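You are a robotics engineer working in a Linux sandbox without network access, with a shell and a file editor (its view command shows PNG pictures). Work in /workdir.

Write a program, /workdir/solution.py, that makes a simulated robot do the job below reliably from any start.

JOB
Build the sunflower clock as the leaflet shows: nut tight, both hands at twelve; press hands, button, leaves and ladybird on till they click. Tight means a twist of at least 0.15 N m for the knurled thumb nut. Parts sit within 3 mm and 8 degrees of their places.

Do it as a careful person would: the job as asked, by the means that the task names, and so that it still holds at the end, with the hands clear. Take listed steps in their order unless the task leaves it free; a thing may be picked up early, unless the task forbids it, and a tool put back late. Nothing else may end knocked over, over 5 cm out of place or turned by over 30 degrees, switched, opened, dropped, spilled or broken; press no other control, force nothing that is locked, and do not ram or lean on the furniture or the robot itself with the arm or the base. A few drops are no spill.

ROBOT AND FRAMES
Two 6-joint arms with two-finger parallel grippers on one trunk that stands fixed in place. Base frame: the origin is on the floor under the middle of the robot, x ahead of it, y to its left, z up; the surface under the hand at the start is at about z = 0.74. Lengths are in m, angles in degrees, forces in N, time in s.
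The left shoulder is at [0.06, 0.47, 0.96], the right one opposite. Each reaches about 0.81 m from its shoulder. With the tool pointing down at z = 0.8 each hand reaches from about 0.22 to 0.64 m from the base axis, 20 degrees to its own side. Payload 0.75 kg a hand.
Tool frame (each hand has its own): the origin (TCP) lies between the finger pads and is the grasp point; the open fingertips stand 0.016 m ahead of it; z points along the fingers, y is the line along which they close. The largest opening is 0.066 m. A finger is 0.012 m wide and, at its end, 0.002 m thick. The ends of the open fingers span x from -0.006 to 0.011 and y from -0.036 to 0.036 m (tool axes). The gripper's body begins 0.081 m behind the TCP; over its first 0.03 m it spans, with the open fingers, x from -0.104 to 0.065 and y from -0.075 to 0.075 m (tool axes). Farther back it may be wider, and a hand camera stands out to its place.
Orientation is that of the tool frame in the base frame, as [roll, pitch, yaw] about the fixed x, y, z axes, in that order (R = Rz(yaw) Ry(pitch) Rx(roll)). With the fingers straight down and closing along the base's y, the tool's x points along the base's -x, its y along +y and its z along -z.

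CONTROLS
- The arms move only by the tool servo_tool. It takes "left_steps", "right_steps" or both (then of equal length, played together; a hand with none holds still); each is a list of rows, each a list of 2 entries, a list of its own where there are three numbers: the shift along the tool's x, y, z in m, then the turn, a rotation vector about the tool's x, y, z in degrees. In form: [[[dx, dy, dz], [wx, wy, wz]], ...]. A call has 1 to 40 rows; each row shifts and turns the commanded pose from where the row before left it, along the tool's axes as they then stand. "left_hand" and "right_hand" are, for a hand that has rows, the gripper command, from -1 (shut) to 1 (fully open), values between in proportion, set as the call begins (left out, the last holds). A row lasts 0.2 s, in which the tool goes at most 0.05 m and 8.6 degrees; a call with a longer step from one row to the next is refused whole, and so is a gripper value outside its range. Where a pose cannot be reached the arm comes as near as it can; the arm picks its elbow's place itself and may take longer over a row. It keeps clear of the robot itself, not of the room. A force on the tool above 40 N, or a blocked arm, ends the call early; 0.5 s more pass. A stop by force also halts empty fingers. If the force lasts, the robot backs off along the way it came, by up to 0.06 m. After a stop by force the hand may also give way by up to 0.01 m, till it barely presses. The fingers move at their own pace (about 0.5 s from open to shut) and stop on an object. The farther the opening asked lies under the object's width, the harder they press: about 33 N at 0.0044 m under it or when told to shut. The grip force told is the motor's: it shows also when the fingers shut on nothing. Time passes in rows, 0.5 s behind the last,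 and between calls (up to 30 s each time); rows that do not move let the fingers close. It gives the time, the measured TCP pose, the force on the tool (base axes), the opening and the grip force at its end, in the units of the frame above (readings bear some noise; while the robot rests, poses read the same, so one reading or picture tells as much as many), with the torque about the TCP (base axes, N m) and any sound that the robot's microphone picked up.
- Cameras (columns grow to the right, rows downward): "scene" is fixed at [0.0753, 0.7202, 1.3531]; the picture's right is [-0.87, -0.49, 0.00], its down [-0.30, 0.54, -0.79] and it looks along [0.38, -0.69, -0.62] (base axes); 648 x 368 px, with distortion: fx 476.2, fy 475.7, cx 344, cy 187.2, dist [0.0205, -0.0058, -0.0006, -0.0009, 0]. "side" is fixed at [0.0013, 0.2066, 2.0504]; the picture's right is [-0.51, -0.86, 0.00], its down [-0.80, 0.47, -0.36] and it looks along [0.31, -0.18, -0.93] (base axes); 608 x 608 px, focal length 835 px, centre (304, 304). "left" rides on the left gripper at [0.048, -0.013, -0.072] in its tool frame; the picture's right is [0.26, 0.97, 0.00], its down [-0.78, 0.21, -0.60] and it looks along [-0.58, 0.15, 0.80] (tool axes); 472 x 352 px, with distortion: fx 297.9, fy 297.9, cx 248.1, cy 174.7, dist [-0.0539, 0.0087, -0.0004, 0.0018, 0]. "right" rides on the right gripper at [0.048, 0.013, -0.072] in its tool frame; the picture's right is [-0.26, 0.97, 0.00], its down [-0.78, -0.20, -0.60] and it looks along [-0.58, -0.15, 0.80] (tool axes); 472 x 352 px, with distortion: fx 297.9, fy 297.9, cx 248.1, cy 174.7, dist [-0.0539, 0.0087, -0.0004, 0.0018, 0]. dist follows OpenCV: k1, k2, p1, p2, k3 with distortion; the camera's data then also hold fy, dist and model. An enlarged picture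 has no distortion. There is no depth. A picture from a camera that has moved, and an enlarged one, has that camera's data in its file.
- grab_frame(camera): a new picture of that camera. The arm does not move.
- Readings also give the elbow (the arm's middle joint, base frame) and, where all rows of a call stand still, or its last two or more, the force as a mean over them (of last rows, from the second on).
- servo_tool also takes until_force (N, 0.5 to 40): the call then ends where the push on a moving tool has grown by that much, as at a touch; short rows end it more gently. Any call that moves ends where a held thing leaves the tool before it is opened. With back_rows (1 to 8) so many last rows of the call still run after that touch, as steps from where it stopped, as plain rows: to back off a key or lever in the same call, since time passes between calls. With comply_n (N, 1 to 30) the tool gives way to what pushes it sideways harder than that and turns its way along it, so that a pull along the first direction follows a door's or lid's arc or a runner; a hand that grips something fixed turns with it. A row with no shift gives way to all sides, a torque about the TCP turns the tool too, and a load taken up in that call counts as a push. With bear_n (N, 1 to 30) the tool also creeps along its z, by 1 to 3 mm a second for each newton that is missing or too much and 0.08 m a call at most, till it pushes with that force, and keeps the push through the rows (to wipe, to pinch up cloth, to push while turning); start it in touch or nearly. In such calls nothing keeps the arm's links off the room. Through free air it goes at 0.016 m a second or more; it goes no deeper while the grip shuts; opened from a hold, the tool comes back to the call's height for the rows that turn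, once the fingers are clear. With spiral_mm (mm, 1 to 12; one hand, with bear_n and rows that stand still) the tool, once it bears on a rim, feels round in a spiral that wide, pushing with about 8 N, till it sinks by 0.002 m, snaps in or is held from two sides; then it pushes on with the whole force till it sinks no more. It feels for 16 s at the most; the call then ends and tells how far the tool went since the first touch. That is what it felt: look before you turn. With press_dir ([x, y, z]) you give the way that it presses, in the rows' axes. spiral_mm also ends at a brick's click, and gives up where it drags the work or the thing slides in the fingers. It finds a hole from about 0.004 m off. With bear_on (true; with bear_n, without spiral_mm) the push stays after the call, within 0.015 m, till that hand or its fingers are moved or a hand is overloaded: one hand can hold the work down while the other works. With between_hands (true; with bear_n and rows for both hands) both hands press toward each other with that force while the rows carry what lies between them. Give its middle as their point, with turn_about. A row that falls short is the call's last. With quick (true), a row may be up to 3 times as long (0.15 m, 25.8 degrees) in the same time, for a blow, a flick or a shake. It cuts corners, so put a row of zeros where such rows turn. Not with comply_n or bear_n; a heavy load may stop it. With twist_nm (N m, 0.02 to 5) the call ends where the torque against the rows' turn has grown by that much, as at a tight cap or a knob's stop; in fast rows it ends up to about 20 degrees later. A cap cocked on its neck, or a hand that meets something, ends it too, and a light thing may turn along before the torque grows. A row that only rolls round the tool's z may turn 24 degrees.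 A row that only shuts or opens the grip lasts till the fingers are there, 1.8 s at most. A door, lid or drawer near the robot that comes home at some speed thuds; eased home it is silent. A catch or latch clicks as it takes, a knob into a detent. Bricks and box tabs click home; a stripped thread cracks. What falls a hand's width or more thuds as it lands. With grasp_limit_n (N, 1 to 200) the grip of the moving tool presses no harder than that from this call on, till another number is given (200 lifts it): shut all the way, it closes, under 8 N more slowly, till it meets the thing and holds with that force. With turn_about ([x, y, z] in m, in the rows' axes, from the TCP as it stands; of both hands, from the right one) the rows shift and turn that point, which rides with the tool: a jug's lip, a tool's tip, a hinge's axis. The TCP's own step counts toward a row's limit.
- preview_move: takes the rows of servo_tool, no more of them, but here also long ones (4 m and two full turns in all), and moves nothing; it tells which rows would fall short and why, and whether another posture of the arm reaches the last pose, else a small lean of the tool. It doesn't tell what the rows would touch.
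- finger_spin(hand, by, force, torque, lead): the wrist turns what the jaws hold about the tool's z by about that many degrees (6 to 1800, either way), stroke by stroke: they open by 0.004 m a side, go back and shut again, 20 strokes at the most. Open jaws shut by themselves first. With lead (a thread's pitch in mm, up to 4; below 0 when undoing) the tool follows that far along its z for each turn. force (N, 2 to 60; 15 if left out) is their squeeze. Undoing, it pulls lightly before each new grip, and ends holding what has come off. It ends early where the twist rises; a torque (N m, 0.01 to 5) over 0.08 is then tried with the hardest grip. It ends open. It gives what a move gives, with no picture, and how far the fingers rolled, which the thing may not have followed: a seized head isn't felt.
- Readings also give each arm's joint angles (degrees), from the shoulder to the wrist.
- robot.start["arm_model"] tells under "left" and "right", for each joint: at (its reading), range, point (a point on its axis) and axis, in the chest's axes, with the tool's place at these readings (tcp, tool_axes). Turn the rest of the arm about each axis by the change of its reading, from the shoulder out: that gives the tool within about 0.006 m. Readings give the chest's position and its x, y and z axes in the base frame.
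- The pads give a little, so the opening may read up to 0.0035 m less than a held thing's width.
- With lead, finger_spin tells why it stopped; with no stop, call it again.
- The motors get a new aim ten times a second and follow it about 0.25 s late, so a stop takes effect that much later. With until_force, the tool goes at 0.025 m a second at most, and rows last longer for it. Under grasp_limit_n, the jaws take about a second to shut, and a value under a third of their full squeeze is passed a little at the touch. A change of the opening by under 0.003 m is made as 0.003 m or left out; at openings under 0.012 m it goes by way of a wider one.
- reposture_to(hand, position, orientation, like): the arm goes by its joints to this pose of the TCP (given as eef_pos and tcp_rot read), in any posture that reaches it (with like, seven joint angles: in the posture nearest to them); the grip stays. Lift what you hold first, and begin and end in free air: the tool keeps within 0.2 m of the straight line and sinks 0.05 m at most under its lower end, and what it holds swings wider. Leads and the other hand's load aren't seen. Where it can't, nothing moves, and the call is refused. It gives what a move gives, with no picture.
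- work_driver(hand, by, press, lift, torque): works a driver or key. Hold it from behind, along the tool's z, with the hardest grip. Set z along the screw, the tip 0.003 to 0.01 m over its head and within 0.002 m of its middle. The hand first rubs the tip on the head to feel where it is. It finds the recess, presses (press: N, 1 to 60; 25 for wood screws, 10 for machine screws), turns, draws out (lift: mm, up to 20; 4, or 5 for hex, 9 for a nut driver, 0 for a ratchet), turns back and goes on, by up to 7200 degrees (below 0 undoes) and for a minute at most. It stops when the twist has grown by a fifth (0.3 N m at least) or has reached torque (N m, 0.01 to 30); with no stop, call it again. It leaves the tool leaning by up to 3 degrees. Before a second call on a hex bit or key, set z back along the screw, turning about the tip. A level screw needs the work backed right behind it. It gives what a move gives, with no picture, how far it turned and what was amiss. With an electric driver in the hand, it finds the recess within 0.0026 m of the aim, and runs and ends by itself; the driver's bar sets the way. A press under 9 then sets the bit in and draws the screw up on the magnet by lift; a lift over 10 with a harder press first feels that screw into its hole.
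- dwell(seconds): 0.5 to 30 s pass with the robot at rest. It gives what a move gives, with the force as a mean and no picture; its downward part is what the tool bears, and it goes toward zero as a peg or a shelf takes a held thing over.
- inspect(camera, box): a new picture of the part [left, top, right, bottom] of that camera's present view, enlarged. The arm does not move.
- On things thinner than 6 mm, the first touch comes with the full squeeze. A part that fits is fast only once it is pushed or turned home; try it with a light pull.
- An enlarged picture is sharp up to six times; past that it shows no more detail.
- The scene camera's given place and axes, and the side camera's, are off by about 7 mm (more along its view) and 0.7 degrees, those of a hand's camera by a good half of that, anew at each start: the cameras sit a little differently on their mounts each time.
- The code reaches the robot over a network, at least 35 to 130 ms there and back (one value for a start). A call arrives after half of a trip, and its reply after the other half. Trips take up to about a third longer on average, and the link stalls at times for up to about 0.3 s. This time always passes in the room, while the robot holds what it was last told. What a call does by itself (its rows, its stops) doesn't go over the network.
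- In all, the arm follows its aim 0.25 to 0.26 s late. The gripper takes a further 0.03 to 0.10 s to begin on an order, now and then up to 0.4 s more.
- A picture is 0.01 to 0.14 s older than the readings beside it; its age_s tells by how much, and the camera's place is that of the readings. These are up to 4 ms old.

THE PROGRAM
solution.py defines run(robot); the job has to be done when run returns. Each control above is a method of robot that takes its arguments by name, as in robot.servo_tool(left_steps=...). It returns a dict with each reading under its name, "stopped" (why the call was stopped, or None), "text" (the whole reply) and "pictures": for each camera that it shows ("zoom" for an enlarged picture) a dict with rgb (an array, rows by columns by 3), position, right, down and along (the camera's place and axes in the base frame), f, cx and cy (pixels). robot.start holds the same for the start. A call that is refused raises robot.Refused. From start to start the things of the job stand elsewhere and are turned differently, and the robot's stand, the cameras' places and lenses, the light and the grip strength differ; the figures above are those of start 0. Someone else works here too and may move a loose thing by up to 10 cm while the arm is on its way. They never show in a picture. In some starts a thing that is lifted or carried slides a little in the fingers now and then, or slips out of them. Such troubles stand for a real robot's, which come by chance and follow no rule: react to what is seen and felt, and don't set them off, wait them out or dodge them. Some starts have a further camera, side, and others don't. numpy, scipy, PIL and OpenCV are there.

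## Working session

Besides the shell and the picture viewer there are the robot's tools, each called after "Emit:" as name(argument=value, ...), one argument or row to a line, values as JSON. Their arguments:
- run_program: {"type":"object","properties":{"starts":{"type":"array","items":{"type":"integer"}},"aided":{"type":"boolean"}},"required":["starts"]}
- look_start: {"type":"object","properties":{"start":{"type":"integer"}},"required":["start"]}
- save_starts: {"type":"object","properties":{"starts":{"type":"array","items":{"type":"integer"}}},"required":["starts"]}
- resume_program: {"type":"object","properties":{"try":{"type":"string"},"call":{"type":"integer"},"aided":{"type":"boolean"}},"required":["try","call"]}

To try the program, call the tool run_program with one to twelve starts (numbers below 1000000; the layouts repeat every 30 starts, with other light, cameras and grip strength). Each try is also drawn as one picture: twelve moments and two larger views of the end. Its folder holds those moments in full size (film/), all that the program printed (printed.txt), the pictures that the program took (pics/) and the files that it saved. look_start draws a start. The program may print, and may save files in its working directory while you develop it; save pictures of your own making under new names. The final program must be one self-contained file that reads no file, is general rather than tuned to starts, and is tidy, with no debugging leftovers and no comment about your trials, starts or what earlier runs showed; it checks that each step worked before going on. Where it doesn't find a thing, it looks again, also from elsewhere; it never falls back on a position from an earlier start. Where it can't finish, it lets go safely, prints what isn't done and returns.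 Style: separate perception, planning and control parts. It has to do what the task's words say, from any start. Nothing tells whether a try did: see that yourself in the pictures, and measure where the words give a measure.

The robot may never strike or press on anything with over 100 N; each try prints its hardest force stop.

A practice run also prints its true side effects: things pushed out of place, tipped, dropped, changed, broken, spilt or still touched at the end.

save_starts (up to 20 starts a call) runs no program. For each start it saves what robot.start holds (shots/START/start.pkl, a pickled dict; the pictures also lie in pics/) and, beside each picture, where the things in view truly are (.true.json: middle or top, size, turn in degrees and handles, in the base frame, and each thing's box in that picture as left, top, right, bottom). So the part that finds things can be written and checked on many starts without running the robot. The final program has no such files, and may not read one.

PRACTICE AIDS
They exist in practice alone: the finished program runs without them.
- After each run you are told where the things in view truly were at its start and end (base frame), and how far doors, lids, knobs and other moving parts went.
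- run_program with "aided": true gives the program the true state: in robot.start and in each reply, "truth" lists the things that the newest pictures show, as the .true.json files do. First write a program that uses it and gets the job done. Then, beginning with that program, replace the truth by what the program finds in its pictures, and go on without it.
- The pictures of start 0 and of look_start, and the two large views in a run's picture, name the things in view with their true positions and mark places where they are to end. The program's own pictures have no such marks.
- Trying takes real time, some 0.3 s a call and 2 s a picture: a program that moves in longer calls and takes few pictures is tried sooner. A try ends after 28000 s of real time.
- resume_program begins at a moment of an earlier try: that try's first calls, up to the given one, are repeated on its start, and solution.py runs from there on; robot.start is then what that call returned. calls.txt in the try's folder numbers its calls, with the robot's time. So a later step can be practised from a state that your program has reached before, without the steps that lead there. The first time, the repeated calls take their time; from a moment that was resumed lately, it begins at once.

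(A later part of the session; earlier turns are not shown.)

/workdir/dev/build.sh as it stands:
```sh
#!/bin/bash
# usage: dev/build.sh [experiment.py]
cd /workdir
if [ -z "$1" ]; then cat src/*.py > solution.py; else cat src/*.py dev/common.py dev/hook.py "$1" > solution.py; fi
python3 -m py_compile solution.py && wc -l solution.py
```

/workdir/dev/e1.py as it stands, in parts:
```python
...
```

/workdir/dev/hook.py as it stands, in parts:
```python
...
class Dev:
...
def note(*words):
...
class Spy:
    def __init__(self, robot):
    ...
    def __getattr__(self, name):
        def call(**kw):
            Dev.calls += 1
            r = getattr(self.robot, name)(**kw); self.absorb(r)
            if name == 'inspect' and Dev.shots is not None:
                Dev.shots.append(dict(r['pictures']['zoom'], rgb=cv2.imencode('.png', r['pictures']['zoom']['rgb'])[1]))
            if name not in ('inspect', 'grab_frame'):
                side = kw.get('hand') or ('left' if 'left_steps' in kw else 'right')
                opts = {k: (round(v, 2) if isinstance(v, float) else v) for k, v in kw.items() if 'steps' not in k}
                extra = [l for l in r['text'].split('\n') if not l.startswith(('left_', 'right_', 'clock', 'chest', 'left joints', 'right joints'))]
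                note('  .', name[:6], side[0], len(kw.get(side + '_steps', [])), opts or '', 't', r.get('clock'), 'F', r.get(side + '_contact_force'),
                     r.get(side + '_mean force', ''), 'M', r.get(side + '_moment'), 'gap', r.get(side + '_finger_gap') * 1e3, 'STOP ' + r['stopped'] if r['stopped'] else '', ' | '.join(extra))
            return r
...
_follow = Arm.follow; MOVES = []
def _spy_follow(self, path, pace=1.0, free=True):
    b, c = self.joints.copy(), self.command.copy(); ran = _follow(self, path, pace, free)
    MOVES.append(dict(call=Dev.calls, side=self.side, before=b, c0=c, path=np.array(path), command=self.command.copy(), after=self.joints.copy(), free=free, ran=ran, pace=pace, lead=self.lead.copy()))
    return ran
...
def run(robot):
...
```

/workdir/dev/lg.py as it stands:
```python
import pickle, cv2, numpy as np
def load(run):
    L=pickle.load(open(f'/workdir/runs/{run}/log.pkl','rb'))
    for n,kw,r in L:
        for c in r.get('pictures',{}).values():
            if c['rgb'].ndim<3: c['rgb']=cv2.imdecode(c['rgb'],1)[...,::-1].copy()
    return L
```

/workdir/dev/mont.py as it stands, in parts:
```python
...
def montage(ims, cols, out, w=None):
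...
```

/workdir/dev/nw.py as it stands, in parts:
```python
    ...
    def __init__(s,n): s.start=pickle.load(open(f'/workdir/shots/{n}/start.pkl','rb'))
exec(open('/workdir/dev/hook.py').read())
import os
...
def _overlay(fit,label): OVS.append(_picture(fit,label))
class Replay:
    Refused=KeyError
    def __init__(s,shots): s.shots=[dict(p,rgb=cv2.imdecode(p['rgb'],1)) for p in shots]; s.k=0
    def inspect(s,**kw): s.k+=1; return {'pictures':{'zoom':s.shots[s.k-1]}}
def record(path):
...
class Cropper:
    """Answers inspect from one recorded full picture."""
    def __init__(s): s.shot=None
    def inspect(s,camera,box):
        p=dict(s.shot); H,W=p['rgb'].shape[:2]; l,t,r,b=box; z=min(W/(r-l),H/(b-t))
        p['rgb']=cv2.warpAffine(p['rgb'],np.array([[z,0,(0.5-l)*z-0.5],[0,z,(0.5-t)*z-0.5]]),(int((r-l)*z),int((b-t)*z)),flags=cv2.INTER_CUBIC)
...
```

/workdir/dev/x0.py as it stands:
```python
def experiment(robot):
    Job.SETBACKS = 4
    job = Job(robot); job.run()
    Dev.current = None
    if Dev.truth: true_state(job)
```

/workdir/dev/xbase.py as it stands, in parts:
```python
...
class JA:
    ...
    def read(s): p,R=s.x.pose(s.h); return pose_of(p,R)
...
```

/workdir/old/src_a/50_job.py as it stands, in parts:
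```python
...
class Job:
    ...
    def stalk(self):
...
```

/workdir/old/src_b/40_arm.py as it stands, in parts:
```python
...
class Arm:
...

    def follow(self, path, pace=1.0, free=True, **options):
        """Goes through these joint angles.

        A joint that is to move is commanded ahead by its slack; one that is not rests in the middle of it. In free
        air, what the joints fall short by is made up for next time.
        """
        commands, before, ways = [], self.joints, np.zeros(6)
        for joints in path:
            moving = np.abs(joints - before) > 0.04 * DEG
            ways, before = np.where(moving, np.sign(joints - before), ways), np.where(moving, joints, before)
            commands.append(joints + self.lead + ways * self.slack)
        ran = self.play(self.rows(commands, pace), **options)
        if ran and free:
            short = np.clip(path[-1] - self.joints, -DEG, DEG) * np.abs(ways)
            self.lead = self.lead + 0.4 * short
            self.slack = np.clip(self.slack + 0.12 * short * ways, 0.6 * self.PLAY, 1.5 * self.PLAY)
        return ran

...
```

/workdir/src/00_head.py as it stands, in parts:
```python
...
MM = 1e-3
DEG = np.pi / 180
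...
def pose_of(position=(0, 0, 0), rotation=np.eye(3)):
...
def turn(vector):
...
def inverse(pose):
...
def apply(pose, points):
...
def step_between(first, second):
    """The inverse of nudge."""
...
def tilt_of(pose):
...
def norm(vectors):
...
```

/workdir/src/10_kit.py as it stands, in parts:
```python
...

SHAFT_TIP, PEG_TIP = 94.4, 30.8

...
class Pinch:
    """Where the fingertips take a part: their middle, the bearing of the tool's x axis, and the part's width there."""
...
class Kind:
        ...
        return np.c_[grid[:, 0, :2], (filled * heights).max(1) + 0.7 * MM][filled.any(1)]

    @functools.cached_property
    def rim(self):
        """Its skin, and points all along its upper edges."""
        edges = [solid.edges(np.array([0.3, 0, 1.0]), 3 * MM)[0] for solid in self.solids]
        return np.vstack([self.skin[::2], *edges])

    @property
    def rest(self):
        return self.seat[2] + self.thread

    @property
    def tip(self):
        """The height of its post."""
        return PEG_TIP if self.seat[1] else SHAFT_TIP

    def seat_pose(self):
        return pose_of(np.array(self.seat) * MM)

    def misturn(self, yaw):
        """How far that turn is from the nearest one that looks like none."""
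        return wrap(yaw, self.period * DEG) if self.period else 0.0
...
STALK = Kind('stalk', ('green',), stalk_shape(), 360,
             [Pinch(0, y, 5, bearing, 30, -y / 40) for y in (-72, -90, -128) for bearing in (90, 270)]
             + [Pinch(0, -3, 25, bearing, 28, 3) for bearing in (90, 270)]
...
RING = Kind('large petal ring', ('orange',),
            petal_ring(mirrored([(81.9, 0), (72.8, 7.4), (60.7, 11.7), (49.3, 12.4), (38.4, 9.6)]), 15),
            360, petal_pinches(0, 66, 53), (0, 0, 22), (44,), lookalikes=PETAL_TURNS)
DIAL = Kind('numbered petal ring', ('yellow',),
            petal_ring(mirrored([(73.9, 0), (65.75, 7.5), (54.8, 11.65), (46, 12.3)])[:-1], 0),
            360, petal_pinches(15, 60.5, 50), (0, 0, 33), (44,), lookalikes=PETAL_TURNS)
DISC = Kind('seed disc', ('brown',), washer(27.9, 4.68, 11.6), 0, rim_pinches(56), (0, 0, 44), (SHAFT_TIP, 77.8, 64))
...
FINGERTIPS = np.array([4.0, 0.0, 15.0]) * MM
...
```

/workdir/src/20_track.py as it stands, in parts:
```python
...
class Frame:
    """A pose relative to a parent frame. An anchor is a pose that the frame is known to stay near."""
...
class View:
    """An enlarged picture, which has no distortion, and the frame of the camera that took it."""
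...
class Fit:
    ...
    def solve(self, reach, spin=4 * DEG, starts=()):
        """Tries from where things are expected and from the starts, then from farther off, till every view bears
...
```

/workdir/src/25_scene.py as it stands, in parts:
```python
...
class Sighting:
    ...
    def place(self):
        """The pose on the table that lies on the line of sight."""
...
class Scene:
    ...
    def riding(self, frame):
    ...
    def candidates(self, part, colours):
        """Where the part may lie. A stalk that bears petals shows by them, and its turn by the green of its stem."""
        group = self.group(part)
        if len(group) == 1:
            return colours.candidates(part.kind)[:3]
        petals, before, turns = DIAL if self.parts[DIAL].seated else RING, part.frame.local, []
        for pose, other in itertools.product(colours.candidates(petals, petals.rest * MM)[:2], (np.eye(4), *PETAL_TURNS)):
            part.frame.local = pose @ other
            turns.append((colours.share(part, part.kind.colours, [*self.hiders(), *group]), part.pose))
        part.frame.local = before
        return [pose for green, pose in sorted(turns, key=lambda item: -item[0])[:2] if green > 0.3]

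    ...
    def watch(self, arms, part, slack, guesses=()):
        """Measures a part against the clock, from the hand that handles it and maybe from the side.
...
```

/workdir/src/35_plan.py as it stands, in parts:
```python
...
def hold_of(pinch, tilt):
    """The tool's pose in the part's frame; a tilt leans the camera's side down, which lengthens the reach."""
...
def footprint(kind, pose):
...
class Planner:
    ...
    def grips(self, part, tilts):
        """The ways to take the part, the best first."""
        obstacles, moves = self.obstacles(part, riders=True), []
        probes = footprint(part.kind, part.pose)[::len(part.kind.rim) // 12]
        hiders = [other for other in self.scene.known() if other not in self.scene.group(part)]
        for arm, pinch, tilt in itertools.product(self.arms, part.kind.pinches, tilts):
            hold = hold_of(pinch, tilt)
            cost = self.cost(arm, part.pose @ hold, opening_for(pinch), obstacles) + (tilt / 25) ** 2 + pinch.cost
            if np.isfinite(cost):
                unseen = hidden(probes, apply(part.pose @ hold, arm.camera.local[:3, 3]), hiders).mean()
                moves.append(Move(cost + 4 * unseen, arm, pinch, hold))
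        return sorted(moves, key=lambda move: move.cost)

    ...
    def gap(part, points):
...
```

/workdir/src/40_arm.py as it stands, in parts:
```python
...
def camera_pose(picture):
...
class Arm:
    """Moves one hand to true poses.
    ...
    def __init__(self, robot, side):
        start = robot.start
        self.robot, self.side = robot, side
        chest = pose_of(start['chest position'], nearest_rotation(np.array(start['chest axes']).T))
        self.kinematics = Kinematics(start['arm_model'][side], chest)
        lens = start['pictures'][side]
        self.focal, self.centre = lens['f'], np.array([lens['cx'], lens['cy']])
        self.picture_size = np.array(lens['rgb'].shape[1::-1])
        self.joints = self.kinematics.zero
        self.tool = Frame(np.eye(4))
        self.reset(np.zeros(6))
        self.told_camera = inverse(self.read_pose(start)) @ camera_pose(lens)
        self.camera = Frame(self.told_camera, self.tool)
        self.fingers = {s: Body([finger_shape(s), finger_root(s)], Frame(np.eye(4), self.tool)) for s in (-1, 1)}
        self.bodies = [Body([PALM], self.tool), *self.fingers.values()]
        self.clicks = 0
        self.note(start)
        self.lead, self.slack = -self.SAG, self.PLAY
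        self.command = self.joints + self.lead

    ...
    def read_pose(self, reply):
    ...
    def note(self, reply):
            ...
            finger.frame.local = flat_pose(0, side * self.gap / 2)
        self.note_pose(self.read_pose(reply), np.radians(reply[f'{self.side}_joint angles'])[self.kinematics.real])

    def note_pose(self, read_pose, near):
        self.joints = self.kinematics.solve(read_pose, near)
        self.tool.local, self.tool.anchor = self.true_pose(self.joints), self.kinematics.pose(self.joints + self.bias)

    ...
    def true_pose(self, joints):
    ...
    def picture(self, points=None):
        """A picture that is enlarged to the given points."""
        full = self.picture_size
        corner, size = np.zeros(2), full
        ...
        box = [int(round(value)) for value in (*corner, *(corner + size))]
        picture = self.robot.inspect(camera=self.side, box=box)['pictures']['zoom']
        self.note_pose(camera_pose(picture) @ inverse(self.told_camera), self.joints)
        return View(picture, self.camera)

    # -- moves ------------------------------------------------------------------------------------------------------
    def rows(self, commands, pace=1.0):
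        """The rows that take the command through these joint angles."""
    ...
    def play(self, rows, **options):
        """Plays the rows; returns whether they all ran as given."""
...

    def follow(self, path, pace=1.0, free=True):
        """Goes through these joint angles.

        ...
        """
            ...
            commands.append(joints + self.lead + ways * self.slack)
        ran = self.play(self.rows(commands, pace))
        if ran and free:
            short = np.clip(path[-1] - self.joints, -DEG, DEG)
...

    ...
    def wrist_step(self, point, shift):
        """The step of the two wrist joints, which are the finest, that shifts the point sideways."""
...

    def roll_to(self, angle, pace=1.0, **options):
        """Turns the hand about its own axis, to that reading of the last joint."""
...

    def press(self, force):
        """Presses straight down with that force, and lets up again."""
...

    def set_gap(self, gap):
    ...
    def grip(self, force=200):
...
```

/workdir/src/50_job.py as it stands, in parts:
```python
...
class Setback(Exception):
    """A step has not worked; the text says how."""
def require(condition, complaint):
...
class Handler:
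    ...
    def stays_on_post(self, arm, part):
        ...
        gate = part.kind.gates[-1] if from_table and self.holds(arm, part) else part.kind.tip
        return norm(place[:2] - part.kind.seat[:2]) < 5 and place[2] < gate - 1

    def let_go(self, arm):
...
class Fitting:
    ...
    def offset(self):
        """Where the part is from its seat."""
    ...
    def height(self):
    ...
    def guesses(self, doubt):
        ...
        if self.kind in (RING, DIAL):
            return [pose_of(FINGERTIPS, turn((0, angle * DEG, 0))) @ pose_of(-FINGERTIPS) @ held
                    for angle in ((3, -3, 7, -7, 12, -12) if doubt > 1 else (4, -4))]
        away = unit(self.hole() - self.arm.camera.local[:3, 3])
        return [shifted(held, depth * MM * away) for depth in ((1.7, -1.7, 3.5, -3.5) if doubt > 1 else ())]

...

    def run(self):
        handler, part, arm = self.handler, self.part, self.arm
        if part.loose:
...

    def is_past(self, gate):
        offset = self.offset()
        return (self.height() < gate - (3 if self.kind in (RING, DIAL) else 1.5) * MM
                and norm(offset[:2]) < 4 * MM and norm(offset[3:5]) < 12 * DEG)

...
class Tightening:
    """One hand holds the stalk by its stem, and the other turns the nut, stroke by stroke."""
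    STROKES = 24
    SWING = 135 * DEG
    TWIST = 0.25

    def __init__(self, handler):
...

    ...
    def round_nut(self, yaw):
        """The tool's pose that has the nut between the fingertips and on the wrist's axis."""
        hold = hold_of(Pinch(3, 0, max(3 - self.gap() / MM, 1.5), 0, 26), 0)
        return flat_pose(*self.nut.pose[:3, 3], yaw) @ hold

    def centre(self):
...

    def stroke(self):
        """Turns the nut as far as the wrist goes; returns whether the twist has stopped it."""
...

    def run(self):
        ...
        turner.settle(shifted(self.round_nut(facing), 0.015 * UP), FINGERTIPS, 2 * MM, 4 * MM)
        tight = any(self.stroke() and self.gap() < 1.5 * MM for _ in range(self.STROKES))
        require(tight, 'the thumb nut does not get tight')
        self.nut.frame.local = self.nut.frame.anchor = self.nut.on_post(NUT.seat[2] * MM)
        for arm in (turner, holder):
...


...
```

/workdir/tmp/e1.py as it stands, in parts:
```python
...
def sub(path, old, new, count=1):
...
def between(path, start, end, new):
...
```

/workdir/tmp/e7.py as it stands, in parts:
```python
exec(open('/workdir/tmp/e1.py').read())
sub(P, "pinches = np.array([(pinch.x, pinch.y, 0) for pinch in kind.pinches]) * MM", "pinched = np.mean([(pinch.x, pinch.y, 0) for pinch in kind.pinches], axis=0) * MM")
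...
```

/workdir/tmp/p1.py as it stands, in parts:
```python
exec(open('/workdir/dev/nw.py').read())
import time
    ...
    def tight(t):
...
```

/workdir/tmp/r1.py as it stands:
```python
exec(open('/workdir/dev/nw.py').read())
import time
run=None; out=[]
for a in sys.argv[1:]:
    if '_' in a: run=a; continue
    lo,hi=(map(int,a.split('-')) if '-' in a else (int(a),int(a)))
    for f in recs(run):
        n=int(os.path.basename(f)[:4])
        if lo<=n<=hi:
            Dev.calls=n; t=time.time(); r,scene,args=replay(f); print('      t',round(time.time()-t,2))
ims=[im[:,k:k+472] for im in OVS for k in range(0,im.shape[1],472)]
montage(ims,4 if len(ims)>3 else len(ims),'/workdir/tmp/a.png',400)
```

```bash
cd /workdir && cp -r src old/src_d && cat > tmp/e40.py <<'EOF'
exec(open('/workdir/tmp/e1.py').read())
# 1. one source for the pose
sub(A, '''        self.told_camera = inverse(self.read_pose(start)) @ camera_pose(lens)
        self.camera = Frame(self.told_camera, self.tool)
''', '''        self.camera = Frame(inverse(self.read_pose(start)) @ camera_pose(lens), self.tool)
''')
sub(A, '''        self.note_pose(self.read_pose(reply), np.radians(reply[f'{self.side}_joint angles'])[self.kinematics.real])

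    def note_pose(self, read_pose, near):
        self.joints = self.kinematics.solve(read_pose, near)
''', '''        coarse = np.radians(reply[f'{self.side}_joint angles'])[self.kinematics.real]
        self.joints = self.kinematics.solve(self.read_pose(reply), coarse)
''')
sub(A, '''        """A picture that is enlarged to the given points."""
''', '''        """A picture, taken at rest, that is enlarged to the given points."""
        self.note(self.robot.dwell(seconds=0.5))
''')
sub(A, '''        picture = self.robot.inspect(camera=self.side, box=box)['pictures']['zoom']
        self.note_pose(camera_pose(picture) @ inverse(self.told_camera), self.joints)
        return View(picture, self.camera)
''', '''        return View(self.robot.inspect(camera=self.side, box=box)['pictures']['zoom'], self.camera)
''')
# 2. gates
sub(K, "(0, 0, 22), (44,)", "(0, 0, 22), (BOSS_TOP,)")
sub(K, "(0, 0, 33), (44,)", "(0, 0, 33), (BOSS_TOP,)")
sub(K, "SHAFT_TIP, PEG_TIP = 94.4, 30.8", "SHAFT_TIP, BOSS_TOP, PEG_TIP = 94.4, 43, 30.8")
sub(K, '''    def seat_pose(self):
''', '''    @property
    def bite(self):
        """How far below a gate it has to be, to be surely past it."""
        return 3 if BOSS_TOP in self.gates else 1.5

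    def seat_pose(self):
''')
sub(J, "return (self.height() < gate - (3 if self.kind in (RING, DIAL) else 1.5) * MM\n                and norm(offset[:2]) < 4 * MM and norm(offset[3:5]) < 12 * DEG)",
       "return self.height() < gate - self.kind.bite * MM and norm(offset[:2]) < 4 * MM and norm(offset[3:5]) < 12 * DEG")
sub(J, "place[2] < gate - 1\n", "place[2] < gate - part.kind.bite\n")
sub(S, "petals, before, turns = DIAL if self.parts[DIAL].seated else RING, part.frame.local, []",
       "petals, before, turns = RING if self.parts[DIAL].loose else DIAL, part.frame.local, []")
sub(J, "((3, -3, 7, -7, 12, -12) if doubt > 1 else (4, -4))", "((3, -3, 7, -7, 12, -12) if doubt > 1 else (2, -2, 5, -5))")
# stalk pinches that riders cover
sub(K, "for y in (-72, -90, -128) for", "for y in (-72, -90, -108, -128, -150) for")
sub(P, '''        for arm, pinch, tilt in itertools.product(self.arms, part.kind.pinches, tilts):
''', '''        covers = [footprint(rider.kind, rider.frame.local)[:, :2] / MM for rider in self.scene.riding(part.frame)]
        pinches = [p for p in part.kind.pinches if all(norm(cover - (p.x, p.y)).min() > 25 for cover in covers)]
        for arm, pinch, tilt in itertools.product(self.arms, pinches, tilts):
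''')
# 3. nut
sub(A, "    def follow(self, path, pace=1.0, free=True):", "    def follow(self, path, pace=1.0, free=True, **options):")
sub(A, "        ran = self.play(self.rows(commands, pace))\n", "        ran = self.play(self.rows(commands, pace), **options)\n")
between(A, "    def roll_to(", "    def press(", '''    def roll_to(self, angle, **options):
        """Rolls the hand to that reading of the last joint, while the wrist keeps the fingertips' middle in place."""
        count = int(abs(angle - self.joints[5]) / (0.97 * self.ROW_TURN)) + 1
        middle, path = apply(self.pose, FINGERTIPS), np.linspace(self.joints, np.r_[self.joints[:5], angle], count + 1)
        path = [joints + self.wrist_step(FINGERTIPS, middle - apply(self.true_pose(joints), FINGERTIPS)) for joints in path]
        self.follow(path[1:], free=False, **options)

''')
sub(J, '''    STROKES = 24
    SWING = 135 * DEG
    TWIST = 0.25
''', '''    STROKES = 24
    SWING = 135 * DEG
    TWISTS = (0.25, 0.25, 0.25, 0.25, 0.22, 0.2, 0.18)
''')
sub(J, '''        """The tool's pose that has the nut between the fingertips and on the wrist's axis."""
        hold = hold_of(Pinch(3, 0,''', '''        """The tool's pose that has the nut between the fingertips."""
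        hold = hold_of(Pinch(0, 0,''')
between(J, "    def stroke(self):", "    def run(self):\n        handler, holder, turner", '''    def stroke(self, twist):
        """Turns the nut as far as the wrist goes; returns whether that twist has stopped it within a quarter turn."""
        turner = self.turner
        turner.roll_to(-self.SWING)
        self.centre()
        turner.grip()
        if turner.gap > 20 * MM:
            turner.roll_to(self.SWING, twist_nm=twist)
        stopped = turner.gap > 20 * MM and 'torque' in (turner.reply['stopped'] or '')
        turner.set_gap(40 * MM)
        return stopped and turner.joints[5] < 90 * DEG - self.SWING

    def run_down(self):
        """Turns the nut till it is tight. Once it is down, less twist is asked by and by, as the fingers may slip."""
        twists = list(self.TWISTS)
        for _ in range(self.STROKES):
            if self.stroke(twists[0]) and self.gap() < 1.5 * MM:
                return
            if self.gap() < 0.7 * MM:
                twists = twists[1:] or twists
        raise Setback('the thumb nut does not get tight')

''')
sub(J, '''        tight = any(self.stroke() and self.gap() < 1.5 * MM for _ in range(self.STROKES))
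        require(tight, 'the thumb nut does not get tight')
''', '''        self.run_down()
''')
# harness
D='/workdir/dev/hook.py'
sub(D, "            if name not in ('inspect', 'grab_frame'):", '''            if name == 'dwell' and Dev.shots is not None:
                Dev.shots.append({k: v for k, v in r.items() if k not in ('pictures', 'truth')})
            if name == 'dwell' and 'heard' in r['text']: note('  . dwell', [l for l in r['text'].split('\\n') if 'heard' in l])
            if name not in ('inspect', 'grab_frame', 'dwell'):''')
sub(D, "def _spy_follow(self, path, pace=1.0, free=True):", "def _spy_follow(self, path, pace=1.0, free=True, **k):")
sub(D, "ran = _follow(self, path, pace, free)", "ran = _follow(self, path, pace, free, **k)")
W='/workdir/dev/nw.py'
sub(W, "s.shots=[dict(p,rgb=cv2.imdecode(p['rgb'],1)) for p in shots]; s.k=0", "s.shots=[dict(p,rgb=cv2.imdecode(p['rgb'],1)) if 'rgb' in p else p for p in shots]; s.k=0\n    def dwell(s,**kw):\n        if 'rgb' in s.shots[s.k]: return None\n        s.k+=1; return s.shots[s.k-1]")
sub(W, "    def __init__(s): s.shot=None\n", "    def __init__(s): s.shot=None\n    def dwell(s,**kw): return None\n")
sub(W, "class Replay:", "_note=Arm.note\nArm.note=lambda s,r: r and _note(s,r)\nclass Replay:")
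EOF
python3 tmp/e40.py && grep -n "told_camera\|note_pose\|roll_to" -r src dev/*.py tmp/r1.py tmp/p1.py; dev/build.sh dev/x0.py; cat dev/common.py | head -40; python3 tmp/r1.py 029_start26 461 2>&1 | tail -5
```

```text
src/40_arm.py:212:    def roll_to(self, angle, **options):
src/50_job.py:381:        turner.roll_to(-self.SWING)
src/50_job.py:385:            turner.roll_to(self.SWING, twist_nm=twist)
2443 solution.py
KINDS={'clock stalk':STALK,'large petal ring':RING,'numbered petal ring':DIAL,'seed disc':DISC,'knurled thumb nut':NUT,'short hour hand':HOUR,'long minute hand':MINUTE,'centre button':BUTTON,'leaf pair':LEAVES,'foam ladybird':LADYBIRD}
OFF={STALK:57.3,HOUR:-16.0,MINUTE:-27.5}
U=np.repeat([MM,DEG],3)
def truth_pose(t):
    return flat_pose(*t['centre'][:2],t['foot_top_z'][0],t['yaw']*DEG)@flat_pose(0,OFF.get(KINDS[t['name']],0)*MM)
def draw(view,outlines,z=1,text=''):
    im=cv2.resize(view.rgb[...,::-1],None,fx=z,fy=z,interpolation=cv2.INTER_CUBIC)
    for o in outlines:
        if o.view is not view: continue
        px=o.projected()[0]; m=o.matches() if o.found is not None else np.zeros(len(px),bool)
        for p,k in zip(px,m): cv2.circle(im,tuple(np.int32(((p+0.5)*z-0.5)*8)),7,(0,255,0) if k else (255,0,255),-1,cv2.LINE_AA,3)
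    if text: cv2.putText(im,text,(3,13),0,0.42,(0,0,0),3,cv2.LINE_AA); cv2.putText(im,text,(3,13),0,0.42,(255,255,255),1,cv2.LINE_AA)
    return im
[461]   ~ watch_numbered+stalk 0.45 0.70 0.64 0.35 tries 5
      t 1.96
```

```bash
cd /workdir && cat > tmp/r2.py <<'EOF'
exec(open('/workdir/dev/nw.py').read())
import glob
path=glob.glob('/workdir/runs/029_start26/rec/0461_*')[0]
for angles in ([],[2],[-2],[4],[-4],[6],[-6]):
    name,scene,a,k,r,truth=record(path)
    arms,part,slack,guesses=a
    held=part.frame.local
    g=[pose_of(FINGERTIPS, turn((0, x * DEG, 0))) @ pose_of(-FINGERTIPS) @ held for x in angles]
    if g: part.frame.local=g[0]
    scene.watch(arms,part,slack,[])
    rel=inverse(scene.stalk.pose)@part.pose
    print(angles,rel[:3,3]/MM,tilt_of(rel)/DEG,step_between(held,part.frame.local)/U)
montage([o for o in OVS[:6]],2).shape if False else None
cv2.imwrite('/workdir/tmp/a.png',np.vstack([np.hstack(OVS[:2]),np.hstack(OVS[2:4])]))
EOF
python3 tmp/r2.py
```

```text
[0]   ~ watch_numbered+stalk 0.45 0.70 0.64 0.35 tries 3
[] [ 1.32  1.72 40.19] 1.0221190781068448 [ 0.33 -0.57  0.41 -1.24 -0.22  0.47]
[0]   ? FAILED watch_numbered+stalk 0.30 0.59 0.18 0.32 tries 3
[0]   ? FAILED watch_numbered+stalk 0.34 0.60 tries 3
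[0]   ? FAILED watch_numbered+stalk 0.19 0.31 tries 3
[2] [ 0.94  1.43 38.09] 2.730390779547041 [ 0.05  0.14 -2.22  1.93 -0.51  0.01]
[0]   ~ watch_numbered+stalk 0.59 0.66 0.70 0.43 tries 3
[-2] [ 1.2   2.65 42.51] 1.5378802082356147 [-0.04 -0.12  2.37 -2.    0.51 -0.03]
[0]   ? FAILED watch_numbered+stalk 0.28 0.41 0.18 0.28 tries 3
[0]   ? FAILED watch_numbered+stalk 0.28 0.48 tries 3
[0]   ? FAILED watch_numbered+stalk 0.23 0.27 tries 3
[4] [ 1.03  1.67 35.88] 4.72936164878465 [ 0.13  0.35 -4.43  3.87 -1.02  0.03]
[0]   ~ watch_numbered+stalk 0.48 0.56 0.43 0.36 tries 3
[-4] [ 1.13  1.71 41.91] 2.5299168846234013 [ 0.06 -0.27  3.58 -3.28  0.55  0.09]
[0]   ? FAILED watch_numbered+stalk 0.23 0.45 0.10 0.25 tries 3
[0]   ? FAILED watch_numbered+stalk 0.24 0.44 tries 3
[0]   ? FAILED watch_numbered+stalk 0.11 0.25 tries 3
[6] [ 1.13  1.99 33.69] 6.728905631644829 [ 0.22  0.64 -6.63  5.8  -1.54  0.04]
[0]   ? FAILED watch_numbered+stalk 0.30 0.67 0.17 0.28 tries 3
[0]   ? FAILED watch_numbered+stalk 0.33 0.75 tries 3
[0]   ? FAILED watch_numbered+stalk 0.31 0.21 tries 3
[-6] [ 0.81  1.23 46.97] 5.272812590372724 [-0.04  0.04  6.66 -5.8   1.54 -0.04]Traceback (most recent call last):
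  File "/workdir/tmp/r2.py", line 14, in <module>
    cv2.imwrite('/workdir/tmp/a.png',np.vstack([np.hstack(OVS[:2]),np.hstack(OVS[2:4])]))
                                     ~~~~~~~~~^^^^^^^^^^^^^^^^^^^^^^^^^^^^^^^^^^^^^^^^^^
    return _nx.concatenate(arrs, 0, dtype=dtype, casting=casting)
           ~~~~~~~~~~~~~~~^^^^^^^^^^^^^^^^^^^^^^^^^^^^^^^^^^^^^^^
ValueError: all the input array dimensions except for the concatenation axis must match exactly, but along dimension 1, the array at index 0 has size 1888 and the array at index 1 has size 944
```

```bash
cd /workdir && cat > tmp/e41.py <<'EOF'
exec(open('/workdir/tmp/e1.py').read())
sub(J, '''            return [pose_of(FINGERTIPS, turn((0, angle * DEG, 0))) @ pose_of(-FINGERTIPS) @ held
                    for angle in ((3, -3, 7, -7, 12, -12) if doubt > 1 else (2, -2, 5, -5))]
''', '''            return [pose_of(FINGERTIPS, turn((0, angle * DEG, 0))) @ pose_of(-FINGERTIPS) @ held
                    for angle in (np.arange(-12, 12, 2.5) if doubt > 1 else (2, -2, -4, -6))]
''')
EOF
python3 tmp/e41.py && dev/build.sh dev/x0.py
```

```text
2443 solution.py
```

Emit:
run_program(
  starts=[5,9,4,6,11,16,17,25],
  aided=true,
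)

```text
start 5: the program ran to its end; ended at 2812 s after 2309 calls; force stops 0; side effects: none; picture: runs/030_start5/film.png
truly, at the start (base frame, m): clock stalk middle [0.349, 0.015, 0.787], turned -89.0 degrees; large petal ring middle [0.476, 0.231, 0.745], turned -103.0 degrees; numbered petal ring middle [0.511, -0.22, 0.745], turned 65.0 degrees; seed disc middle [0.518, -0.037, 0.746], turned -109.0 degrees; knurled thumb nut middle [0.251, -0.077, 0.745], turned 17.0 degrees; short hour hand middle [0.273, -0.151, 0.745], turned -28.0 degrees; long minute hand middle [0.334, -0.251, 0.745], turned -166.0 degrees; centre button middle [0.341, -0.107, 0.747], turned 56.0 degrees; leaf pair middle [0.278, 0.272, 0.746], turned 56.0 degrees; foam ladybird middle [0.325, 0.128, 0.749], turned 11.0 degrees; spire middle [0.282, 0.385, 0.758], turned -90.0 degrees
truly, at the end (base frame, m): clock stalk middle [0.271, -0.003, 0.787], turned -89.0 degrees; large petal ring middle [0.329, -0.002, 0.767], turned -87.0 degrees; numbered petal ring middle [0.329, -0.003, 0.778], turned -87.0 degrees; seed disc middle [0.328, -0.003, 0.79], turned 28.0 degrees; knurled thumb nut middle [0.329, -0.002, 0.801], turned -103.0 degrees; short hour hand middle [0.345, -0.001, 0.814], turned -87.0 degrees; long minute hand middle [0.356, -0.004, 0.824], turned -94.0 degrees; centre button middle [0.341, -0.107, 0.747], turned 56.0 degrees; leaf pair middle [0.278, 0.272, 0.746], turned 56.0 degrees; foam ladybird middle [0.355, 0.193, 0.749], turned 19.0 degrees; flower urn middle [0.287, 0.535, 0.776], turned -90.0 degrees; onion dome middle [0.332, 0.455, 0.77], turned -90.0 degrees; spire middle [0.282, 0.385, 0.758], turned -90.0 degrees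; lotus petal middle [0.458, -0.649, 0.788], turned -90.0 degrees; pavilion roof middle [0.482, 0.445, 0.763], turned -86.0 degrees; pavilion floor middle [0.427, 0.67, 0.754], turned -90.0 degrees
Setback: the thumb nut is lost from sight.
Setback: the minute hand is not home.
Setback: the minute hand is not home.
Setback: the minute hand is not home.
Not done: minute hand, button, leaves, ladybird.
calls 2309 real 3606 cpu 410

start 9: the program ran to its end; ended at 1537 s after 1295 calls; force stops 0; side effects: none; picture: runs/030_start9/film.png
truly, at the start (base frame, m): clock stalk middle [0.359, 0.074, 0.787], turned -101.0 degrees; large petal ring middle [0.456, 0.265, 0.745], turned 57.0 degrees; numbered petal ring middle [0.409, -0.279, 0.745], turned -165.0 degrees; seed disc middle [0.436, -0.121, 0.746], turned -81.0 degrees; knurled thumb nut middle [0.427, -0.055, 0.745], turned -77.0 degrees; short hour hand middle [0.257, -0.043, 0.745], turned 167.0 degrees; long minute hand middle [0.254, -0.147, 0.745], turned -171.0 degrees; centre button middle [0.313, -0.042, 0.747], turned -95.0 degrees; leaf pair middle [0.262, 0.272, 0.746], turned 88.0 degrees; foam ladybird middle [0.527, 0.021, 0.749], turned -23.0 degrees; spire middle [0.282, 0.435, 0.758], turned -90.0 degrees; lotus petal middle [0.458, -0.599, 0.788], turned -90.0 degrees; leaflet middle [0.754, 0.094, 0.873], turned -84.0 degrees
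truly, at the end (base frame, m): clock stalk middle [0.303, 0.06, 0.787], turned -167.0 degrees; large petal ring middle [0.317, 0.004, 0.767], turned -166.0 degrees; numbered petal ring middle [0.316, 0.004, 0.778], turned -167.0 degrees; seed disc middle [0.316, 0.004, 0.79], turned -171.0 degrees; knurled thumb nut middle [0.316, 0.004, 0.801], turned -134.0 degrees; short hour hand middle [0.32, -0.012, 0.814], turned -168.0 degrees; long minute hand middle [0.322, -0.023, 0.824], turned -168.0 degrees; centre button middle [0.316, 0.004, 0.836], turned 156.0 degrees; leaf pair middle [0.29, 0.113, 0.768], turned -167.0 degrees; foam ladybird middle [0.283, 0.144, 0.771], turned 36.0 degrees; flower urn middle [0.287, 0.585, 0.776], turned -90.0 degrees; onion dome middle [0.332, 0.505, 0.77], turned -90.0 degrees; spire middle [0.282, 0.435, 0.758], turned -90.0 degrees; lotus petal middle [0.458, -0.599, 0.788], turned -90.0 degrees; lotus petal middle [0.458, -0.675, 0.788], turned -90.0 degrees; pavilion roof middle [0.482, 0.495, 0.763], turned -86.0 degrees
The clock is built.
calls 1295 real 1948 cpu 162

start 4: the program ran to its end; ended at 1849 s after 1629 calls; force stops 0; side effects: none; picture: runs/030_start4/film.png
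truly, at the start (base frame, m): clock stalk middle [0.476, -0.086, 0.787], turned -115.0 degrees; large petal ring middle [0.524, 0.114, 0.745], turned 83.0 degrees; numbered petal ring middle [0.524, -0.319, 0.745], turned -108.0 degrees; seed disc middle [0.291, -0.005, 0.746], turned -40.0 degrees; knurled thumb nut middle [0.266, -0.188, 0.745], turned -170.0 degrees; short hour hand middle [0.341, -0.23, 0.745], turned 46.0 degrees; long minute hand middle [0.34, -0.326, 0.745], turned -93.0 degrees; centre button middle [0.256, 0.089, 0.747], turned 25.0 degrees; leaf pair middle [0.262, 0.241, 0.746], turned -81.0 degrees; foam ladybird middle [0.389, 0.192, 0.749], turned -133.0 degrees; spire middle [0.282, 0.335, 0.758], turned -90.0 degrees; leaflet middle [0.738, -0.078, 0.873], turned -91.0 degrees; onion dome middle [0.332, 0.405, 0.77], turned -90.0 degrees; lotus petal middle [0.458, -0.699, 0.788], turned -90.0 degrees; pavilion roof middle [0.482, 0.395, 0.763], turned -86.0 degrees
truly, at the end (base frame, m): clock stalk middle [0.314, 0.066, 0.787], turned -166.0 degrees; large petal ring middle [0.328, 0.01, 0.767], turned -166.0 degrees; numbered petal ring middle [0.33, 0.006, 0.788], turned -75.0 degrees; seed disc middle [0.333, -0.146, 0.746], turned -56.0 degrees; knurled thumb nut middle [0.266, -0.188, 0.745], turned -170.0 degrees; short hour hand middle [0.341, -0.23, 0.745], turned 46.0 degrees; long minute hand middle [0.34, -0.326, 0.745], turned -93.0 degrees; centre button middle [0.256, 0.089, 0.747], turned 25.0 degrees; leaf pair middle [0.262, 0.241, 0.746], turned -81.0 degrees; foam ladybird middle [0.389, 0.192, 0.749], turned -133.0 degrees; onion dome middle [0.332, 0.405, 0.77], turned -90.0 degrees; spire middle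 [0.282, 0.335, 0.758], turned -90.0 degrees; pavilion floor middle [0.427, 0.62, 0.754], turned -90.0 degrees; lotus petal middle [0.458, -0.699, 0.788], turned -90.0 degrees; pavilion roof middle [0.482, 0.395, 0.763], turned -86.0 degrees; lotus petal middle [0.458, -0.775, 0.788], turned -90.0 degrees
Setback: the numbered petal ring is lost from sight.
Setback: the numbered petal ring is not on its post.
Setback: the stalk is not to be seen.
Setback: the stalk is not to be seen.
Not done: numbered petal ring, seed disc, thumb nut, hour hand, minute hand, button, leaves, ladybird.
calls 1629 real 1983 cpu 423

start 6: the program ran to its end; ended at 1666 s after 1408 calls; force stops 0; side effects: none; picture: runs/030_start6/film.png
truly, at the start (base frame, m): clock stalk middle [0.453, -0.003, 0.787], turned -92.0 degrees; large petal ring middle [0.566, 0.187, 0.745], turned -105.0 degrees; numbered petal ring middle [0.598, -0.228, 0.745], turned -21.0 degrees; seed disc middle [0.361, 0.128, 0.746], turned -91.0 degrees; knurled thumb nut middle [0.515, -0.085, 0.745], turned 20.0 degrees; short hour hand middle [0.332, -0.127, 0.745], turned -151.0 degrees; long minute hand middle [0.342, -0.286, 0.745], turned -66.0 degrees; centre button middle [0.605, -0.101, 0.747], turned -120.0 degrees; leaf pair middle [0.368, 0.281, 0.746], turned -138.0 degrees; foam ladybird middle [0.287, 0.022, 0.749], turned 53.0 degrees; spire middle [0.332, 0.385, 0.758], turned -90.0 degrees
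truly, at the end (base frame, m): clock stalk middle [0.344, 0.063, 0.787], turned -169.0 degrees; large petal ring middle [0.355, 0.007, 0.767], turned -169.0 degrees; numbered petal ring middle [0.355, 0.007, 0.778], turned -168.0 degrees; seed disc middle [0.355, 0.007, 0.79], turned 177.0 degrees; knurled thumb nut middle [0.355, 0.007, 0.801], turned -88.0 degrees; short hour hand middle [0.359, -0.009, 0.814], turned -167.0 degrees; long minute hand middle [0.361, -0.02, 0.824], turned -168.0 degrees; centre button middle [0.355, 0.007, 0.836], turned 75.0 degrees; leaf pair middle [0.333, 0.116, 0.768], turned -170.0 degrees; foam ladybird middle [0.327, 0.148, 0.771], turned -143.0 degrees; flower urn middle [0.337, 0.535, 0.776], turned -90.0 degrees; onion dome middle [0.382, 0.455, 0.77], turned -90.0 degrees; spire middle [0.332, 0.385, 0.758], turned -90.0 degrees; lotus petal middle [0.508, -0.649, 0.788], turned -90.0 degrees; pavilion roof middle [0.532, 0.445, 0.763], turned -86.0 degrees; pavilion floor middle [0.477, 0.67, 0.754], turned -90.0 degrees
Setback: the fingers have missed the minute hand.
The clock is built.
calls 1408 real 1963 cpu 166

start 11: the program ran to its end; ended at 1992 s after 1700 calls; force stops 0; side effects: none; picture: runs/030_start11/film.png
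truly, at the start (base frame, m): clock stalk middle [0.355, 0.05, 0.787], turned -90.0 degrees; large petal ring middle [0.525, 0.277, 0.745], turned -53.0 degrees; numbered petal ring middle [0.539, -0.103, 0.745], turned 74.0 degrees; seed disc middle [0.27, 0.334, 0.746], turned -100.0 degrees; knurled thumb nut middle [0.412, -0.061, 0.745], turned -111.0 degrees; short hour hand middle [0.392, -0.181, 0.745], turned 170.0 degrees; long minute hand middle [0.267, -0.178, 0.745], turned 47.0 degrees; centre button middle [0.32, -0.069, 0.747], turned -176.0 degrees; leaf pair middle [0.323, 0.197, 0.746], turned 13.0 degrees; foam ladybird middle [0.258, 0.123, 0.749], turned -85.0 degrees; spire middle [0.282, 0.435, 0.758], turned -90.0 degrees; onion dome middle [0.332, 0.505, 0.77], turned -90.0 degrees
truly, at the end (base frame, m): clock stalk middle [0.296, 0.063, 0.787], turned -170.0 degrees; large petal ring middle [0.307, 0.007, 0.767], turned -170.0 degrees; numbered petal ring middle [0.307, 0.007, 0.778], turned -171.0 degrees; seed disc middle [0.307, 0.007, 0.79], turned 11.0 degrees; knurled thumb nut middle [0.306, 0.007, 0.801], turned 90.0 degrees; short hour hand middle [0.309, -0.009, 0.814], turned -172.0 degrees; long minute hand middle [0.311, -0.02, 0.823], turned -171.0 degrees; centre button middle [0.306, 0.007, 0.836], turned -97.0 degrees; leaf pair middle [0.287, 0.117, 0.768], turned 10.0 degrees; foam ladybird middle [0.281, 0.148, 0.771], turned 30.0 degrees; flower urn middle [0.287, 0.585, 0.776], turned -90.0 degrees; onion dome middle [0.332, 0.505, 0.77], turned -90.0 degrees; spire middle [0.282, 0.435, 0.758], turned -90.0 degrees; lotus petal middle [0.458, -0.599, 0.788], turned -90.0 degrees; lotus petal middle [0.458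, -0.675, 0.788], turned -90.0 degrees; pavilion roof middle [0.482, 0.495, 0.763], turned -86.0 degrees
Setback: the large petal ring does not go on.
The clock is built.
calls 1700 real 2378 cpu 253

start 16: the program ran to its end; ended at 947 s after 929 calls; force stops 0; side effects: none; picture: runs/030_start16/film.png
truly, at the start (base frame, m): clock stalk middle [0.402, 0.109, 0.787], turned -83.0 degrees; large petal ring middle [0.525, 0.365, 0.745], turned 63.0 degrees; numbered petal ring middle [0.508, -0.074, 0.745], turned 74.0 degrees; seed disc middle [0.37, 0.294, 0.746], turned -91.0 degrees; knurled thumb nut middle [0.319, 0.003, 0.745], turned 36.0 degrees; short hour hand middle [0.248, -0.011, 0.745], turned 100.0 degrees; long minute hand middle [0.266, -0.104, 0.745], turned -42.0 degrees; centre button middle [0.374, -0.062, 0.747], turned 163.0 degrees; leaf pair middle [0.258, 0.324, 0.746], turned -97.0 degrees; foam ladybird middle [0.358, 0.234, 0.749], turned 120.0 degrees; spire middle [0.282, 0.535, 0.758], turned -90.0 degrees; onion dome middle [0.332, 0.605, 0.77], turned -90.0 degrees; pavilion roof middle [0.482, 0.595, 0.763], turned -86.0 degrees; leaflet middle [0.767, 0.102, 0.873], turned -94.0 degrees
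truly, at the end (base frame, m): clock stalk middle [0.299, 0.086, 0.787], turned -171.0 degrees; large petal ring middle [0.303, 0.023, 0.785], turned -112.0 degrees; numbered petal ring middle [0.508, -0.074, 0.745], turned 74.0 degrees; seed disc middle [0.37, 0.294, 0.746], turned -91.0 degrees; knurled thumb nut middle [0.329, -0.113, 0.745], turned 27.0 degrees; short hour hand middle [0.387, -0.116, 0.745], turned 54.0 degrees; long minute hand middle [0.266, -0.104, 0.745], turned -42.0 degrees; centre button middle [0.374, -0.062, 0.747], turned 163.0 degrees; leaf pair middle [0.258, 0.324, 0.746], turned -97.0 degrees; foam ladybird middle [0.358, 0.234, 0.749], turned 120.0 degrees; lotus petal middle [0.458, -0.499, 0.788], turned -90.0 degrees; spire middle [0.282, 0.535, 0.758], turned -90.0 degrees; lotus petal middle [0.458, -0.575, 0.788], turned -90.0 degrees; onion dome middle [0.332, 0.605, 0.77], turned -90.0 degrees; lotus petal middle [0.458, -0.651, 0.788], turned -90.0 degrees; flower urn middle [0.287, 0.685, 0.776], turned -90.0 degrees
Setback: the large petal ring is lost from sight.
Setback: the stalk is not to be seen.
Setback: the stalk is not to be seen.
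Setback: the stalk is not to be seen.
Not done: large petal ring, numbered petal ring, seed disc, thumb nut, hour hand, minute hand, button, leaves, ladybird.
calls 929 real 859 cpu 129

start 17: the program ran to its end; ended at 1605 s after 1241 calls; force stops 0; side effects: none; picture: runs/030_start17/film.png
truly, at the start (base frame, m): clock stalk middle [0.346, 0.136, 0.787], turned -81.0 degrees; large petal ring middle [0.523, 0.381, 0.745], turned -91.0 degrees; numbered petal ring middle [0.493, -0.043, 0.745], turned 22.0 degrees; seed disc middle [0.386, 0.299, 0.746], turned -53.0 degrees; knurled thumb nut middle [0.318, 0.042, 0.745], turned -66.0 degrees; short hour hand middle [0.289, -0.03, 0.745], turned 60.0 degrees; long minute hand middle [0.303, -0.144, 0.745], turned 119.0 degrees; centre button middle [0.44, 0.235, 0.747], turned -84.0 degrees; leaf pair middle [0.353, 0.445, 0.746], turned -165.0 degrees; foam ladybird middle [0.284, 0.275, 0.749], turned -70.0 degrees; spire middle [0.282, 0.535, 0.758], turned -90.0 degrees; leaflet middle [0.742, 0.106, 0.873], turned -97.0 degrees; onion dome middle [0.332, 0.605, 0.77], turned -90.0 degrees
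truly, at the end (base frame, m): clock stalk middle [0.31, 0.059, 0.787], turned -169.0 degrees; large petal ring middle [0.321, 0.003, 0.767], turned -169.0 degrees; numbered petal ring middle [0.321, 0.003, 0.778], turned -169.0 degrees; seed disc middle [0.321, 0.003, 0.79], turned 36.0 degrees; knurled thumb nut middle [0.321, 0.003, 0.801], turned 139.0 degrees; short hour hand middle [0.324, -0.013, 0.814], turned -168.0 degrees; long minute hand middle [0.326, -0.024, 0.824], turned -169.0 degrees; centre button middle [0.321, 0.003, 0.836], turned 45.0 degrees; leaf pair middle [0.3, 0.113, 0.768], turned 10.0 degrees; foam ladybird middle [0.294, 0.144, 0.771], turned 46.0 degrees; lotus petal middle [0.458, -0.499, 0.788], turned -90.0 degrees; spire middle [0.282, 0.535, 0.758], turned -90.0 degrees; lotus petal middle [0.458, -0.575, 0.788], turned -90.0 degrees; onion dome middle [0.332, 0.605, 0.77], turned -90.0 degrees; lotus petal middle [0.458, -0.651, 0.788], turned -90.0 degrees; flower urn middle [0.287, 0.685, 0.776], turned -90.0 degrees
The clock is built.
calls 1241 real 1974 cpu 154

start 25: the program ran to its end; ended at 1965 s after 1683 calls; force stops 0; side effects: none; picture: runs/030_start25/film.png
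truly, at the start (base frame, m): clock stalk middle [0.407, -0.027, 0.787], turned -92.0 degrees; large petal ring middle [0.499, 0.204, 0.745], turned -99.0 degrees; numbered petal ring middle [0.5, -0.237, 0.745], turned -96.0 degrees; seed disc middle [0.645, -0.049, 0.746], turned -100.0 degrees; knurled thumb nut middle [0.352, -0.115, 0.745], turned 31.0 degrees; short hour hand middle [0.322, -0.231, 0.745], turned -18.0 degrees; long minute hand middle [0.359, -0.321, 0.745], turned -26.0 degrees; centre button middle [0.561, -0.119, 0.747], turned 13.0 degrees; leaf pair middle [0.346, 0.139, 0.746], turned -91.0 degrees; foam ladybird middle [0.505, 0.075, 0.749], turned -33.0 degrees; spire middle [0.332, 0.335, 0.758], turned -90.0 degrees; onion dome middle [0.382, 0.405, 0.77], turned -90.0 degrees
truly, at the end (base frame, m): clock stalk middle [0.33, 0.048, 0.787], turned -162.0 degrees; large petal ring middle [0.348, -0.006, 0.767], turned -162.0 degrees; numbered petal ring middle [0.348, -0.006, 0.778], turned -161.0 degrees; seed disc middle [0.348, -0.006, 0.79], turned 165.0 degrees; knurled thumb nut middle [0.348, -0.006, 0.801], turned 42.0 degrees; short hour hand middle [0.353, -0.022, 0.814], turned -161.0 degrees; long minute hand middle [0.356, -0.033, 0.824], turned -163.0 degrees; centre button middle [0.348, -0.006, 0.836], turned -90.0 degrees; leaf pair middle [0.313, 0.1, 0.768], turned -162.0 degrees; foam ladybird middle [0.303, 0.13, 0.771], turned 104.0 degrees; flower urn middle [0.337, 0.485, 0.776], turned -90.0 degrees; onion dome middle [0.382, 0.405, 0.77], turned -90.0 degrees; spire middle [0.332, 0.335, 0.758], turned -90.0 degrees; pavilion floor middle [0.477, 0.62, 0.754], turned -90.0 degrees; lotus petal middle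 [0.508, -0.699, 0.788], turned -90.0 degrees; pavilion roof middle [0.532, 0.395, 0.763], turned -86.0 degrees
Setback: the hour hand has slid.
The clock is built.
calls 1683 real 2401 cpu 197
```

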